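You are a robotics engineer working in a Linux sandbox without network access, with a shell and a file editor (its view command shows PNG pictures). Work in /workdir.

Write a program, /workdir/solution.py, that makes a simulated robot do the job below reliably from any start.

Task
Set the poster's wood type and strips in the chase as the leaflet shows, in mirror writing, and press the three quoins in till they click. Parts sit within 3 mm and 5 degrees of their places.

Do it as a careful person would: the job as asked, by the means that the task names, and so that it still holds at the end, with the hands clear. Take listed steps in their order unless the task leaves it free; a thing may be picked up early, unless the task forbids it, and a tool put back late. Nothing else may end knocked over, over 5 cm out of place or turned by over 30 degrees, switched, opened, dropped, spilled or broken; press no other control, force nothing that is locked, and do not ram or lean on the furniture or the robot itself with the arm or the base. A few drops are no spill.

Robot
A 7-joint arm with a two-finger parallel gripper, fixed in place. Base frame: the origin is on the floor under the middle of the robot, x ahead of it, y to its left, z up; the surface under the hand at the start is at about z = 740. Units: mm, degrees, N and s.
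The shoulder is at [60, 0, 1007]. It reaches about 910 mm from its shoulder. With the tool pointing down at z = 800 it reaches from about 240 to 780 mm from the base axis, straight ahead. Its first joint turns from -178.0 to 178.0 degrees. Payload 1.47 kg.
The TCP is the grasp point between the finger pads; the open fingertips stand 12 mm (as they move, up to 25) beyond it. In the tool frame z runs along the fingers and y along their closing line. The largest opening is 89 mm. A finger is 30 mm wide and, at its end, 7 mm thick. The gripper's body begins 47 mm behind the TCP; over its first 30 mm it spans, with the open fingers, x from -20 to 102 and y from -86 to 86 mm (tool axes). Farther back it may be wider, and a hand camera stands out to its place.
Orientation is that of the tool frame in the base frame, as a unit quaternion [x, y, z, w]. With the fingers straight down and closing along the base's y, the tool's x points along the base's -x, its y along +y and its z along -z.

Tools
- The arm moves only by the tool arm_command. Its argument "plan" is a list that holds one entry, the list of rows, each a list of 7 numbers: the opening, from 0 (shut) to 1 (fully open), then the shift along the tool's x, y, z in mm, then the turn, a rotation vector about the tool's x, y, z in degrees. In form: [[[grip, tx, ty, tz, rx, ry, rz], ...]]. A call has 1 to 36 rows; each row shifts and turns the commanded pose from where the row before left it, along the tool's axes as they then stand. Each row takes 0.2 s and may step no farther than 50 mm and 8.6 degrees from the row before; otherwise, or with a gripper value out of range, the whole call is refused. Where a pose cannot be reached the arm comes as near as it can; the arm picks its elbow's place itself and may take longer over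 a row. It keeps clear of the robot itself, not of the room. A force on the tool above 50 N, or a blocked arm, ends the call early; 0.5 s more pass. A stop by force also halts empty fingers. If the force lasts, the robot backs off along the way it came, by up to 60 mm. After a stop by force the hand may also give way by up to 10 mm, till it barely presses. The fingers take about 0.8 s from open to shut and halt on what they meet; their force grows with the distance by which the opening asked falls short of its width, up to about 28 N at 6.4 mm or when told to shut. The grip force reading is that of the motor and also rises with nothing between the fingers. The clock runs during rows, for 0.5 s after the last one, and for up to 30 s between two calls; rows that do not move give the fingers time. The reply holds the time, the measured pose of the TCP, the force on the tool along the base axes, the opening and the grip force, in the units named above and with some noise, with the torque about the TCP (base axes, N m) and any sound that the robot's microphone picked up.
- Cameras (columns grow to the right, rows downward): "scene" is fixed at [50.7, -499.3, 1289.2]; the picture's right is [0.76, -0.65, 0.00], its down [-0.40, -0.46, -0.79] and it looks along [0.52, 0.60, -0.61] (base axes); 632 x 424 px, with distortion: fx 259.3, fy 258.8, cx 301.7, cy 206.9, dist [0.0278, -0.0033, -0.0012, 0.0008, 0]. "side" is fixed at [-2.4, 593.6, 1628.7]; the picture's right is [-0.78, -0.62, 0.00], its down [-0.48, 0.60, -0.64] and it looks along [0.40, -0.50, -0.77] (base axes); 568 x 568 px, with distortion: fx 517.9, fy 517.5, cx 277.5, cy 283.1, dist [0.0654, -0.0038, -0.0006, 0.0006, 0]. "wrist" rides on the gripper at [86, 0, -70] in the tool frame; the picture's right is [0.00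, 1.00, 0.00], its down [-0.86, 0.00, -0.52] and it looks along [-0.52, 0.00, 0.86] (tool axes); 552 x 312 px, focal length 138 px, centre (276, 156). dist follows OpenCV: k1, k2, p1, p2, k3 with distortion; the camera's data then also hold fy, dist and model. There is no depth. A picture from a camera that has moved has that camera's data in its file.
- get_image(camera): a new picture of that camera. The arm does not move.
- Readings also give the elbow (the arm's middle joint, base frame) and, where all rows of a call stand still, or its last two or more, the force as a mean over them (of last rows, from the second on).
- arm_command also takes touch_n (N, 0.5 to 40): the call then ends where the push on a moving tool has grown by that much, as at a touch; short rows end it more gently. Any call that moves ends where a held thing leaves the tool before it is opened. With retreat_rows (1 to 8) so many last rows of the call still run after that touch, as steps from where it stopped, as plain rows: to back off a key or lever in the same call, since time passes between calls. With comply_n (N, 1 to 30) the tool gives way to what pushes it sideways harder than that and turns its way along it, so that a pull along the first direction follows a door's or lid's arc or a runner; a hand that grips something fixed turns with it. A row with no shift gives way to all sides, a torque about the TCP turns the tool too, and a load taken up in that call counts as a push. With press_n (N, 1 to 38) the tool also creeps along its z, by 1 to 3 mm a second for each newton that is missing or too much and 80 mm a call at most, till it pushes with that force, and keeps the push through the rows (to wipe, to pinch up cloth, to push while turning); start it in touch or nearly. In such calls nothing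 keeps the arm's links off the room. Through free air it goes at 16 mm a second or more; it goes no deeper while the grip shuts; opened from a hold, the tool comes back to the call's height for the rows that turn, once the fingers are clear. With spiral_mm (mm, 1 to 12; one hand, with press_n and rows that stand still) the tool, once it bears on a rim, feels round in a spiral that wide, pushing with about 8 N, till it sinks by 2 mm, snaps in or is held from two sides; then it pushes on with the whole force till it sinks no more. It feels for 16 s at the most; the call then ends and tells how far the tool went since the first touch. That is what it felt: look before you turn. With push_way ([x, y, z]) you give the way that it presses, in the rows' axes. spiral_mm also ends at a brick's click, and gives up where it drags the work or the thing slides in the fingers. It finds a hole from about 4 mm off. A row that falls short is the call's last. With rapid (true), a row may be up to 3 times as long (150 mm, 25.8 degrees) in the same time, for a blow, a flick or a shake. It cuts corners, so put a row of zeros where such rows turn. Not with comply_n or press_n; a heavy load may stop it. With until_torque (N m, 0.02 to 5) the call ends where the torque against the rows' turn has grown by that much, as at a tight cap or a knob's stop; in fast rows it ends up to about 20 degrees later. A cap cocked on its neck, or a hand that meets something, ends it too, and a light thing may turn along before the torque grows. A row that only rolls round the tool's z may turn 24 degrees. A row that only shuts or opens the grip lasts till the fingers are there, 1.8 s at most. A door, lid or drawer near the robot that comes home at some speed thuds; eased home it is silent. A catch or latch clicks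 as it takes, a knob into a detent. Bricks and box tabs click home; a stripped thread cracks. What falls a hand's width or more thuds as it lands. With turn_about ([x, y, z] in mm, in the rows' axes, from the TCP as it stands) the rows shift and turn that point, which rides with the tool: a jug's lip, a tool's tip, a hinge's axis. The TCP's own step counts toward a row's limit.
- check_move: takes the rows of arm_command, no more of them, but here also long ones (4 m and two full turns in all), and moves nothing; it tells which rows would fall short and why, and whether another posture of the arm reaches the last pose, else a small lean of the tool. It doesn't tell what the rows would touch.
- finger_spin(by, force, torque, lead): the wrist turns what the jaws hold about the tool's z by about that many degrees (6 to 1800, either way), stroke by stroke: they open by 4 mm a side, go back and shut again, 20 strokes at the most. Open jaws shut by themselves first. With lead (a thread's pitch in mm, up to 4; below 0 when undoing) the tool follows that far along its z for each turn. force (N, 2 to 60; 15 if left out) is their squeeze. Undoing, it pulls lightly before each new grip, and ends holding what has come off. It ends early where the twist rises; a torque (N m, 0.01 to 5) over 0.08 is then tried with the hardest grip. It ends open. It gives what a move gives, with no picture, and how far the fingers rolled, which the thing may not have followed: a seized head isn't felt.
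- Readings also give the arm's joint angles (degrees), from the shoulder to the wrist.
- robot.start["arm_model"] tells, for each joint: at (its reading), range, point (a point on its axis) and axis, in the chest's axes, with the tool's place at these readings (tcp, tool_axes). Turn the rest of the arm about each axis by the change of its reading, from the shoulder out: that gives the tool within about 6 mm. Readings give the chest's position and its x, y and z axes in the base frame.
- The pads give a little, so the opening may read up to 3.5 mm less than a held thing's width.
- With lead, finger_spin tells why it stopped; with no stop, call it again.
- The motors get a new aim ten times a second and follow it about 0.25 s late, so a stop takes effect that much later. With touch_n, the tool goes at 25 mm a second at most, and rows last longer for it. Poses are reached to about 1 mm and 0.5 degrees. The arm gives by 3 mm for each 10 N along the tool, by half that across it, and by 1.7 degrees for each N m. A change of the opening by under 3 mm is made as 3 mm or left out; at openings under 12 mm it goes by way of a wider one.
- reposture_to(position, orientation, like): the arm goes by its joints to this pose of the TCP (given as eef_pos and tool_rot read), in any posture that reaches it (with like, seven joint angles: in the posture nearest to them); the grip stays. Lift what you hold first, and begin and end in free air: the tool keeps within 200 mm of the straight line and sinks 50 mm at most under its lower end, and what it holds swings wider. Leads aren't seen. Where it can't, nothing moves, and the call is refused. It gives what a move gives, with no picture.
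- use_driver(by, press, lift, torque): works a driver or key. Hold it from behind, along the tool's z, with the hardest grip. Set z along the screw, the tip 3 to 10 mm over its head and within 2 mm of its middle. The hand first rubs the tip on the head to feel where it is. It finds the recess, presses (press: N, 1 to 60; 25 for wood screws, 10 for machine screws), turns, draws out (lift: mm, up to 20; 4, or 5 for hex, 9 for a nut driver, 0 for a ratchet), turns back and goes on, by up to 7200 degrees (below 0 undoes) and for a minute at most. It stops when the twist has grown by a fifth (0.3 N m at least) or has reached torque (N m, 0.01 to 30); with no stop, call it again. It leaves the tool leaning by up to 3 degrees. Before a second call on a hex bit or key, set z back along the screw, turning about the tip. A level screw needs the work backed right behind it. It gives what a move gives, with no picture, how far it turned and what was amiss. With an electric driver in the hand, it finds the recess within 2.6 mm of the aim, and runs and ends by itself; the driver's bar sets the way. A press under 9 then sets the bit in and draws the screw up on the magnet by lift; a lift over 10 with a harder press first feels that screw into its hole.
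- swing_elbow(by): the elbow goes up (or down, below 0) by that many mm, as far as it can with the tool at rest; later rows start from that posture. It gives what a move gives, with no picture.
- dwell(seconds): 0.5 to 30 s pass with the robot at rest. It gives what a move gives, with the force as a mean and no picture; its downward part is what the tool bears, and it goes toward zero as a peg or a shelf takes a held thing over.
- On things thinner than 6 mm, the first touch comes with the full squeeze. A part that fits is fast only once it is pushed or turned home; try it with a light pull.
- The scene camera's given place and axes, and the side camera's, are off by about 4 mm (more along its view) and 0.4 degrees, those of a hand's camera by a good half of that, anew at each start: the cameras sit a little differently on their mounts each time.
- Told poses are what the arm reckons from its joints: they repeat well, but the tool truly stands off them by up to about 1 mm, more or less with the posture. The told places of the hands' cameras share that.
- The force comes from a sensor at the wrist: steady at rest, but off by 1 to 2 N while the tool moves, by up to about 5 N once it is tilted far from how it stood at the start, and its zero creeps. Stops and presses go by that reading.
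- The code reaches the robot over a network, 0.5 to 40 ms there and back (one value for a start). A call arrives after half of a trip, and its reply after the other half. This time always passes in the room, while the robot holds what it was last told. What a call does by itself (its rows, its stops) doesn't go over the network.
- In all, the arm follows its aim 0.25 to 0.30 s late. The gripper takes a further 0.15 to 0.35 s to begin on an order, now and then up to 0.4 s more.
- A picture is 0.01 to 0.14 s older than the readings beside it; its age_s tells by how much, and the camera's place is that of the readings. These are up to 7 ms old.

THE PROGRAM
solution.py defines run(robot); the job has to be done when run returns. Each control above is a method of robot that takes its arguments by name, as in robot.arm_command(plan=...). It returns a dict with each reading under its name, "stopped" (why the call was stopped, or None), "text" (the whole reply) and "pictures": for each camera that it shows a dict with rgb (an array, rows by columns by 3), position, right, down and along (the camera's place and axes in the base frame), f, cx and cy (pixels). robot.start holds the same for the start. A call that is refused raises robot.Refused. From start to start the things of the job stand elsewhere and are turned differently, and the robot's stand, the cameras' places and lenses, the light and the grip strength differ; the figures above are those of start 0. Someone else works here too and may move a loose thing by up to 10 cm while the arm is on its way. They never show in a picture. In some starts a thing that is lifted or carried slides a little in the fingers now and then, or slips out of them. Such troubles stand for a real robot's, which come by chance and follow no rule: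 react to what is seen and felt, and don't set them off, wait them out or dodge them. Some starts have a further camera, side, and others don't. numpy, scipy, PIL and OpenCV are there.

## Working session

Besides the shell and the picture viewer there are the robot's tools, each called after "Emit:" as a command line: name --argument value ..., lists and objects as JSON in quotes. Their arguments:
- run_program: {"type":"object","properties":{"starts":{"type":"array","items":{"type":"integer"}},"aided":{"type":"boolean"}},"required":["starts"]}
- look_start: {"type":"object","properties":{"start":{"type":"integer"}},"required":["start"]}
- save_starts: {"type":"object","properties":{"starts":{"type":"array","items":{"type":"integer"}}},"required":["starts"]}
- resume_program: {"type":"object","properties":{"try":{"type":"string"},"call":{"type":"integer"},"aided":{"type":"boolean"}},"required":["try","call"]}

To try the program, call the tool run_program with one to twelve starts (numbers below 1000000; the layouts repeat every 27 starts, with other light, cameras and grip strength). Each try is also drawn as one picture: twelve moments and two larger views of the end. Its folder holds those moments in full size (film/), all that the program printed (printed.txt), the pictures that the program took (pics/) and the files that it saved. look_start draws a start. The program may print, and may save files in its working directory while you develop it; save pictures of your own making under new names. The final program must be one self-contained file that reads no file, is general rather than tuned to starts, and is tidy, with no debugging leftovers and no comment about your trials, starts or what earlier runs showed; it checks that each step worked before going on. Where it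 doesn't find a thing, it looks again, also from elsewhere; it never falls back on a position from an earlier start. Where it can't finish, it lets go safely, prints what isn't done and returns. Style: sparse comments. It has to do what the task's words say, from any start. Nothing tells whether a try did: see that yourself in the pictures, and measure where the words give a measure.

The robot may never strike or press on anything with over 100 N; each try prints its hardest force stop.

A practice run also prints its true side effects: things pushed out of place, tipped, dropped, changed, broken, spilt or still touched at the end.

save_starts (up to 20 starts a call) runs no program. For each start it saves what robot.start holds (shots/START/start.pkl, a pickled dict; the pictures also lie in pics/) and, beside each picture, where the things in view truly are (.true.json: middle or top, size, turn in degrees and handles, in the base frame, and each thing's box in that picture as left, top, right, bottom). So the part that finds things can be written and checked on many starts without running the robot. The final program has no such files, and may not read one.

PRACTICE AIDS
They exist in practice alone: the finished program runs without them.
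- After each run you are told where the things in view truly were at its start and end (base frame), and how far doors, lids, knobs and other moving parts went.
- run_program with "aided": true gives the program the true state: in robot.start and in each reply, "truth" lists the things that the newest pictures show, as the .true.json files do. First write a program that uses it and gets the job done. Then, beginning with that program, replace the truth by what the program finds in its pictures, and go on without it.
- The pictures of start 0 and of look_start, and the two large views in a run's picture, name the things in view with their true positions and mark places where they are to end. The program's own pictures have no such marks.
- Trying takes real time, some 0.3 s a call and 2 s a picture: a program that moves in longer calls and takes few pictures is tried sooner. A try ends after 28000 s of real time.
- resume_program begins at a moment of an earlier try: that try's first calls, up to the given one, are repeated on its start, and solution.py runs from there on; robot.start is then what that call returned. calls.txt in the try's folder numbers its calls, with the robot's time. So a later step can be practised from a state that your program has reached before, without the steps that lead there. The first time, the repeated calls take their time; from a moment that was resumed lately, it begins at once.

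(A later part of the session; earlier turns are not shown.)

```bash
cd /workdir && cat src/z_dev.py && for d in runs/0{19,2?,3?,44}_start*; do if [ -f $d/log.txt ] && grep -q "SLIP" $d/log.txt; then echo "== $d: $(grep -E 'LOST' $d/log.txt | sed 's/.*LOST //' | tr '\n' ',') | $(grep 'u v yaw' $d/printed.txt | sed 's/.*max//')"; fi; done
```

```text
import pickle, traceback, time, re, collections
np.set_printoptions(precision=1, suppress=True, linewidth=200, sign=' ')
LOG, PICS, JOBS, CALLS, TRUTH = [], [], [], [0], [None]
def log(*a):
    LOG.append(f"[{len(PICS)}|{CALLS[0]}] " + " ".join(f"{x:.2f}" if isinstance(x, float) else str(x) for x in a))
def log_reading(arm):
    r = arm.reading
    if r.get("heard"): log("  heard" if r["heard"] == "snap" else "  NOISE", r["heard"])
    if r["stopped"] and "as much as was asked" not in r["stopped"]: log("  STOP", r["stopped"], r["gripper_width"])
def log_survey(self):
    missing = [k.name for k in self.wanted()]
    for p in self.loose: missing.remove(p.kind.name)
    log("survey" if self.area is None and len(self.views) < 10 else "SURVEY", len(self.views), "missing", missing, *(f"{p.kind.name}:{p.score:.2f}" for p in self.loose if p.score < 0.8))
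def log_hand(self):
    grip, pose, view = self.held.grip, self.arm.measured(), self.last_view
    top = tool_points(pose, [-grip.shift, 0, finger_length(grip.width) - grip.depth])
    expected = np.array([*top[:2], top[2] - grip.kind.size[2], pose[3] - grip.turn])
    place, _, share = fit([view], grip.kind.outlines, expected, (4, 3, 2))
    PICS[-1].update(held=grip.kind.name, expected=expected)
    log("  hand", to_local([*expected[:3], pose[3]], place[:3])[:2], round(place[3] - expected[3], 1), round(share, 2), self.arm.width)
_look, _init = Bench.look_from, Bench.__init__
def look_from(self, pose):
    v = self.last_view = _look(self, pose)
    PICS.append(dict(rgb=v.rgb.astype(np.uint8), position=v.told, f=v.focal, cx=v.middle[0] + .5, cy=v.middle[1] + .5, w=self.arm.width, truth=TRUTH[0],
                     pose=self.arm.measured(), joints=self.arm.reading["joint angles"], mount=self.mount.copy(), chase=self.chase, **dict(zip(("right", "down", "along"), v.told_axes.as_matrix().T))))
    return v
Bench.look_from = look_from
def init(self, robot):
    _init(self, robot); JOBS.append(self)
Bench.__init__ = init
class Spy:
    def __init__(self, robot): self.r, self.start, self.Refused = robot, robot.start, robot.Refused
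    def __getattr__(self, name):
        def call(**kw):
            out = getattr(self.r, name)(**kw); CALLS[0] += 1
            if name == "get_image": TRUTH[0] = out.get("truth")
            return out
        return call
def judge(job):
    T = TRUTH[0]
    if not T: return
    ch = [t for t in T if "chase" in t["name"]][0]; c = np.array([*ch["centre"][:2], 761, ch["yaw"]], float); c[3] += wrap(job.chase[3] - c[3]); rows = []
    for s in job.slots[:job.done]:
        key = {"hare": "hare cut", "long strip": "long furn", "dark strip": "dark furn"}.get(s.kind.name, f"letter {s.kind.name.lower()} ")
        c2 = [(np.r_[to_local(c, t["centre"])[:2] - s.place[:2], wrap(t["yaw"] - c[3] - s.place[3], s.kind.period), t["tilt"], t["foot_top_z"][0] - 745]) for t in T if key in t["name"]]
        if c2: rows.append(min(c2, key=lambda o: np.hypot(*o[:2]))); log("truth", s.kind.name, rows[-1])
    if rows: print(len(rows), "u v yaw tilt z min", np.min(rows, 0), "max", np.max(rows, 0))
_run = run
def run(robot):
    try:
        _run(Spy(robot))
        judge(JOBS[0])
    except Exception as e:
        LOG.append(traceback.format_exc()); print("CRASH", repr(e)[:200])
    job = JOBS[0]
    print("done", job.done, "clicks", job.arm.clicks, "cpu", round(time.process_time()), dict(collections.Counter(w for l in LOG for w in re.findall(r"\b[A-Z]{4,}\b", l)[:1])))
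    open("log.txt", "w").write("\n".join(LOG) + "\n"); pickle.dump(PICS, open("p.pkl", "wb"))
== runs/019_start42: dark strip,dark strip, |  [ 0.9  0.5 -0.1  0.   0. ]
== runs/019_start56: reglet,reglet,reglet,reglet,reglet,reglet,reglet,reglet,reglet,reglet,reglet, |  [ 2.1 -0.1  0.1  0.   0. ]
== runs/019_start60: long strip,short quoin,short quoin,short quoin,short quoin,short quoin,short quoin,short quoin,short quoin,short quoin,short quoin,short quoin,short quoin,short quoin,short quoin,short quoin,short quoin, |  [ 2.1 -0.5  0.6  0.   0. ]
== runs/019_start63: long quoin, |  [ 1.1 -0.1  0.4  0.   0. ]
== runs/021_start60: O,O,O,O,O,O,O,O,O, |  [ 1.7 -0.1  0.1  0.   0. ]
== runs/022_start45: long strip, |  [ 1.1  0.6  0.   0.   0. ]
== runs/024_start88: N,E, |  [ 1.4 -0.5 -0.1  0.   0. ]
== runs/028_start92: P,I,I,I,I,I,I,I,I,I,I,I,I,I,I, |  [35.9 -0.1  0.2  0.   0. ]
== runs/028_start93: I, |  [ 0.8  0.9  0.2  0.   0. ]
== runs/028_start96: long strip,long strip,long strip,long strip,long strip,long strip,long strip,long strip,long strip, |  [ 1.8  0.6 -0.5  5.   6. ]
== runs/031_start138: short quoin, |  [ 1.   0.1  0.3  0.   0. ]
== runs/031_start92: dark strip,hare, |  [17.8 -0.  25.1  0.   0. ]
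== runs/036_start1020: dark strip,dark strip,dark strip,dark strip,dark strip,dark strip,dark strip,dark strip,dark strip,dark strip,dark strip,dark strip,dark strip,dark strip,dark strip,dark strip, | 
== runs/037_start1020: dark strip,long strip,long strip,long strip,long strip,long strip,long strip,long strip,long strip, |  [ 1.5  0.4  0.3  0.   0. ]
== runs/037_start2010: I,long strip, |  [ 0.9  0.6  0.5  0.   0. ]
== runs/038_start2014: long strip,I,I,I,I,I,I,I,I,I,I,I,I, |  [ 2.   0.3  0.3  0.   0. ]
== runs/038_start2019: hare, |  [ 0.9  0.4  0.1  0.   0. ]
== runs/038_start2020: long strip,O, |  [ 0.9 -0.3 -0.3  0.   0. ]
== runs/039_start2025: long strip,long strip,long strip,long strip,long strip,long strip,long strip,long strip,long strip,long strip,long strip,long strip,long strip,long strip,long strip, |  [ 3.   0.4 -0.2  0.   0. ]
== runs/044_start2025: I, |  [ 1.8  0.3 -0.1  0.   0. ]
== runs/044_start2040: long strip, |  [ 0.7  1.2 -0.2 90.   0. ]
== runs/044_start2043: long strip, |  [ 1.5  0.1  0.5  0.   0. ]
```

```bash
cd /workdir && cat src/f_bench.py
```

```text
class Trouble(Exception):
    """The job cannot go on."""


class Lost(Exception):
    """A part is not where it was expected, or has left the fingers."""

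    def __init__(self, part):
        self.part = part


class Bench:
    """Moves over the table and keeps track of what lies on it."""

    def __init__(self, robot):
        self.robot, self.arm = robot, Arm(robot)
        self.mount, self.camera_offsets = np.zeros(6), []
        self.table = TABLE
        self.chase = self.leaflet = self.area = None
        self.slots, self.done = forme(), 0
        self.loose, self.mirages, self.drags = [], [], set()
        self.views, self.close = [], []
        self.held = None
        self.lenient = False
        self.bad_spots, self.crowding = [], 0

    def move(self, *goals, **options):
        arrived = self.arm.move(*goals, **options)
        if self.held and not self.held.grip.holds(self.arm.width):
            log("  SLIP", self.arm.width, self.arm.pose)
            self.held.part.place[:3] = *self.arm.pose[:2], self.table + 4
            raise Lost(self.held.part)
        return arrived

    def is_free(self, pose, opening=OPEN):
        if not in_reach(pose):
            return False
        points = np.vstack([hand_points(opening), *([self.held.corners] if self.held else [])])
        return self.leaflet is None or leaflet_gap(self.leaflet, tool_points(pose, points)) > 6

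    def handiest(self, poses):
        return min(poses, key=lambda pose: (not self.is_free(pose), abs(pose[3] - self.arm.pose[3])))

    def route(self, goal):
        """Stops on a way to the goal that leads above the parts and round the leaflet."""
        start, end = (raised(pose, max(pose[2], self.table + TRAVEL)) for pose in (self.arm.pose, goal))
        opening = self.arm.width if self.held else self.arm.opening
        away = np.r_[-unit(0 if self.leaflet is None else self.leaflet[3]), 0, 0, 0, 0]
        routes = [[start, start + first * away, end + last * away, end] for first, last in sorted(
            ((a, b) for a in range(0, 301, 50) for b in range(0, 301, 50)), key=sum)]

        def blocked(route):
            return sum(not self.is_free(a + (b - a) * t, opening) for a, b in zip(route, route[1:])
                       for t in np.linspace(0, 1, int(np.linalg.norm(b - a) / 20) + 2))

        route = next((route for route in routes if not blocked(route)), None) or min(routes, key=blocked)
        stops = [self.arm.pose, *route, goal]
        return [b for a, b in zip(stops, stops[1:]) if (a != b).any()] + [goal]

    def straighten(self):
        """Bring the arm back into its plain posture, well away from everything."""
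        angle = azimuth(self.arm.pose)
        self.move(*self.route(make_pose([*(SHOULDER[:2] + 450 * unit(angle)), self.table + 190], angle)))
        self.arm.untwist()

    def travel(self, goal):
        for _ in range(3):
            if self.move(*self.route(goal)):
                return
            log("  HALTED", self.arm.reading["stopped"], self.arm.pose, goal)
            self.move(raised(self.arm.pose, self.arm.pose[2] + 30), step=10)
            self.straighten()
        raise Trouble("the arm was stopped on its way")

    def look_from(self, pose):
        if not self.held:
            self.arm.opening = OPEN
            if self.arm.twist > 55:
                self.straighten()
        self.travel(pose)
        if not self.held and self.arm.width < OPEN - 3:
            self.arm.set_opening(OPEN)
        picture = self.robot.get_image(camera="wrist")["pictures"]["wrist"]
        # The camera's told place and the tool's differ by a steady offset; go by the tool's.
        self.camera_offsets.append(picture["position"] - tool_points(self.arm.measured(), CAMERA))
        return View(picture, picture["position"] - np.mean(self.camera_offsets, 0), self.arm.width, self.mount)

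    def overlook(self, point, height=250):
        """A view from above a point, or a slanting one where the hand cannot get there."""
        angle = azimuth(point)
        poses = (camera_pose([*(point[:2] - back * unit(angle)), self.table + height], angle, np.clip(23 + back / 5, 0, 35))
                 for back in sorted(range(-160, 201, 40), key=lambda back: abs(back - 1)))
        pose = next(filter(self.is_free, poses), None)
        return None if pose is None else self.look_from(pose)

    def over_chase(self, x, y, z, heading):
        return make_pose(to_world(self.chase, [x, y, z]), self.chase[3] + heading)

    def in_chase(self, place):
        return self.chase is not None and np.all(np.abs(to_local(self.chase, place[:3])[:2]) < (-LEFT, HEAD))

    def confirm_chase(self, guess):
        """Look for the chase from above a guess. Returns the view if it is there."""
        view = self.overlook(guess[:2] - 50 * unit(azimuth(guess)), 270)
        place = None if view is None else spot_chase(view, self.table)[1]
        if place is not None:
            place, _, share = fit([view], CHASE_EDGES, place, (7, 5, 3, 2), free=(0, 1, 2, 3))
            if share > 0.35:
                self.chase = np.array([*place[:2], self.table + CHASE_HEIGHT, place[3]])
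                return view
        return None

    def find_chase(self):
        high = []
        for angles, radius in (((5, 45), 360), ((25, -30, 80), 420)):
            for angle in angles:
                point = [*(SHOULDER[:2] + radius * unit(angle)), self.table + 390]
                high.append(self.look_from(camera_pose(point, angle, 34)))
            for _, place in sorted((spot_chase(view, self.table) for view in high), key=lambda s: -s[0])[:2]:
                if place is not None:
                    self.find_leaflet(high, place)
                    if self.confirm_chase(place):
                        return high
        raise Trouble("the chase was not found")

    def find_leaflet(self, views, chase):
        self.leaflet = max((spot_leaflet(view, chase) for view in views), key=lambda s: s[0])[1]
        if self.leaflet is None:
            raise Trouble("the leaflet was not found")

    def feel_floor(self):
        """Take the table's height from two touches of the chase's floor. False if they do not agree."""
        arm, heights = self.arm, []
        arm.opening = 18
        for x in (-25, 25):
            above = make_pose(to_world(self.chase, [x, 10, finger_length(18) + 12]), azimuth(self.chase))
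            self.travel(above)
            if not arm.move(raised(above, above[2] - 22), step=2, touch_n=3):
                arm.move(raised(arm.pose, arm.pose[2] + 7))
            if not arm.move(raised(arm.pose, arm.pose[2] - 17), step=0.5, touch_n=2.5):
                heights.append(arm.pose[2] - finger_length(18))
        arm.move(raised(arm.pose, arm.pose[2] + 30))
        log("floor", np.array(heights))
        if len(heights) < 2 or np.ptp(heights) > 2:
            return False
        self.chase[2] = np.mean(heights) + CHASE_DEPTH
        self.table = self.chase[2] - CHASE_HEIGHT
        return True

    def circle_chase(self):
        """Views of the chase from several sides and heights; none if it has been moved meanwhile."""
        before, views = self.chase, []
        for turn, side, height in ((0, 55, 85), (-130, 0, 110), (0, -55, 120), (130, 0, 90)):
            point = before[:2] + side * unit(self.leaflet[3] + 90)
            pose = make_pose([*point, before[2] + height], azimuth(point) + turn)
            if self.is_free(pose):
                views.append(self.look_from(pose))
        overview = self.confirm_chase(before)
        log("moved", self.chase - before)
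        return [overview] + views if overview and np.linalg.norm(wrap(self.chase - before)) < 6 else []

    def calibrate(self):
        """Find the chase and the leaflet, and how the camera really sits on the hand."""
        for _ in range(4):
            self.table = TABLE
            high = self.find_chase()
            views = self.feel_floor() and self.circle_chase()
            if not views:
                log("  RECALIBRATE")
                continue
            chase, mount, _ = fit(views[:1], CHASE_EDGES, self.chase, (4, 3), mount=self.mount)
            chase, mount, share = fit(views, CHASE_EDGES, chase, (7, 5, 4, 3, 2, 2), mount=mount)
            log("chase", chase, mount, share, "offset", np.mean(self.camera_offsets, 0))
            if share > 0.38:
                self.chase, self.mount = chase, mount
                for view in high:
                    view.set_mount(mount)
                self.find_leaflet(high, chase)
                log("leaflet", self.leaflet)
                return
        raise Trouble("the chase could not be measured")

    def look_at_chase(self, choose_pose):
        """A close view, in which the chase is measured anew."""
        for least in (0.42, 0.3, 0.2):
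            view = self.look_from(choose_pose())
            stayed = fit([view], CHASE_EDGES, self.chase, (4, 3, 2), trust=3)
            moved = fit([view], CHASE_EDGES, self.chase, (9, 5, 3, 2))
            log("  SHIFTED", moved[0] - self.chase, stayed[2], moved[2]) if moved[2] > stayed[2] + 0.15 else None
            place, _, share = moved if moved[2] > stayed[2] + 0.15 else stayed
            if share > least:
                self.chase = place
                return view
            log("  RECHASE", share)
            self.confirm_chase(self.chase)
        raise Trouble("the chase is no longer in sight")

    def set_parts(self):
        return [Part(slot.kind, compose(self.chase, slot.place)) for slot in self.slots[:self.done]]

    def obstacles(self, part):
        return [other for other in self.loose + self.set_parts() + walls(self.chase) if other is not part]

    def wanted(self):
        return [slot.kind for slot in self.slots[self.done:]]

    def note_parts(self, view, centre, radius, kinds, floor):
        """Add what a view shows to the loose parts, and keep the best sightings of each kind."""
        in_place = self.set_parts() + walls(self.chase)
        found = [part for kind in dict.fromkeys(kinds) for part in scan(view, kind, centre, radius, floor, self.lenient)
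                 if leaflet_gap(self.leaflet, part.place[:3] + [0, 0, kind.top]) > 14
                 and not any(part.overlaps(other) for other in in_place)
                 and not any(part.overlaps(other) for other in self.mirages if other.kind is kind)]
        self.loose = distinct(self.loose + found, self.wanted())

    def survey(self, thorough=False):
        """Look over the table for the parts that are still wanted."""
        spots = [(220, -310), (90, -300), (-40, -300), (-170, -300), (-150, 0), (-150, 300), (-20, 300), (100, 300), (220, 290)]
        if thorough:
            side = [(180, 420), (60, 190), (20, 420), (-90, 190), (-130, 410), (-210, 200)]
            spots = [(x, -y) for x, y in side] + [(-40, 0)] + side[::-1]
        spots = to_world([*self.chase[:3], self.leaflet[3]], np.c_[spots, np.zeros(len(spots))])
        self.views = []
        for spot in spots[::1 if azimuth(self.arm.pose) < azimuth(self.chase) else -1]:
            view = self.overlook(spot)
            if view:
                self.views.append(view)
                self.note_parts(view, spot[:2], 250, self.wanted(), self.table + 4)
        self.leaflet = centre_leaflet(self.views, self.leaflet)
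        log_survey(self)

    def count(self, kind):
        return sum(part.kind is kind for part in self.loose)

    def search(self, part):
        """Look afresh round the place where a part was last, and then on top of the forme."""
        self.loose = [other for other in self.loose if other is not part]
        centre, known, views = part.place[:2], self.count(part.kind), []
        for inward in (50, -40, 140):
            view = self.count(part.kind) == known and self.overlook(centre - inward * unit(azimuth(centre)), 235)
            if view:
                views.append(view)
                self.note_parts(view, centre, 170, self.wanted(), self.table + 4)
        if self.count(part.kind) == known:
            for view in views:
                self.note_parts(view, self.chase[:2], 130, [part.kind], self.chase[2] + 5)
        for other in self.loose:
            if other.kind is part.kind and other.overlaps(part):
                other.bumps = part.bumps
        log("  SEARCH", len(views), [(o.place, round(o.score, 2)) for o in self.loose if o.kind is part.kind])

    def floor_under(self, views, kind, place):
        """The chase's floor, a wooden tray's or the grey table, going by the colour round the part."""
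        if self.in_chase(place):
            return self.chase[2] - CHASE_DEPTH
        return self.table + (0 if greyness(views, Part(kind, place).ring()) > 0.4 else 4)

    def measure(self, views, part):
        """The part's place by its edges in two views, and the share of them that agree."""
        aloft, _, share_aloft = fit(views, part.kind.outlines, part.place, (4, 3, 2), free=(0, 1, 2, 3))
        floor = self.floor_under(views, part.kind, aloft)
        log("  z", part.kind.name, round(aloft[2] - floor, 1), round(floor - self.table), round(share_aloft, 2)) if abs(aloft[2] - floor) > 2 else None
        begin = aloft if abs(aloft[2] - floor) < 4.5 else part.place
        place, _, share = fit(views, part.kind.outlines, [*begin[:2], floor, begin[3]], (3, 2))
        if aloft[2] > floor + 4.5 and share_aloft > share + 0.15 and part.bumps % 2 == 0:
            return aloft, share_aloft
        return place, share

    def close_views(self, part, pose):
        """Two views of a part, if possible with the hand turned as for a pose."""
        back, angle = 22 if part.kind.size[0] > 100 else 62, azimuth(part.place)
        poses = [] if pose is None else [pose + [*(-aside * unit(pose[3])), up, 0, 0, 0] for aside, up in (
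            (0, 58), (back, 36), (back / 2, 36), (50, 70), (-25, 90), (80, 90), (0, 95))]
        poses += [camera_pose(part.place[:3] + [*(-away * unit(angle + turn)), 175], angle, 35)
                  for away in (40, 80, 120) for turn in (-40, 40)]
        poses = sorted(filter(self.is_free, poses), key=lambda p: not would_see(p, part.corners(part.kind.top, 7)))
        return [self.look_from(pose) for pose in poses[:2]]

    def recognise(self, views, kind, part):
        """A part of this kind where some part was noted, if both its looks and its edges agree."""
        near = part.place
        sightings = [seen for view in views for seen in scan(view, kind, near[:2], 16, near[2], self.lenient)]
        if not sightings:
            return None
        seen = max(sightings, key=lambda p: p.score)
        seen.bumps = part.bumps
        place, share = self.measure(views, seen)
        log("  seen", kind.name, place, round(seen.score, 2), round(share, 2), place - near)
        least = max(0.55, (2.0 if self.lenient else 2.2) - 2 * seen.score)
        return Part(kind, place, seen.score + 0.3 * share - 0.15) if share > least else None

    def inspect(self, part, pose):
        """Make sure what a part is, and measure it and its nearest neighbours."""
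        views = self.close = self.close_views(part, pose)
        sightings = filter(None, (self.recognise(views, kind, part) for kind in dict.fromkeys(self.wanted())))
        near = [seen for seen in distinct(sightings, handicap=0.1) if not any(map(seen.overlaps, self.set_parts()))]
        if not near:
            self.mirages.append(Part(part.kind, part.place))
            raise Lost(part)
        seen = max(near, key=lambda p: (p.kind is part.kind, p.overlaps(part)))
        if seen.kind is not part.kind:
            log("  RIVAL", seen.kind.name)
            self.mirages.append(Part(part.kind, part.place))
        seen.place[3] = part.place[3] + wrap(seen.place[3] - part.place[3], seen.kind.period)
        part.kind, part.place, part.score = seen.kind, seen.place, seen.score
        self.loose = [other for other in self.loose if other is part or not other.overlaps(part)]
        for other in self.loose:
            if other is not part and other.gap_to(part.body()).min() < 26:
                place, share = self.measure(views, other)
                if share > 0.6 and np.linalg.norm(place[:3] - other.place[:3]) < 8:
                    other.place = place
```

```bash
cd /workdir && cp -r src old/src_044 && grep -h -A3 -E "seen (long|dark) strip" runs/0{37,38,39,44}_start*/log.txt | grep " grip " | sed 's/.* w \([0-9.]*\) .*/\1/' | sort -n | uniq -c
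```

```text
      1 10.10
      1 16.00
     23 16.60
     23 16.70
    102 16.80
     23 16.90
      3 17.10
     11 17.20
      8 17.30
      1 17.60
```

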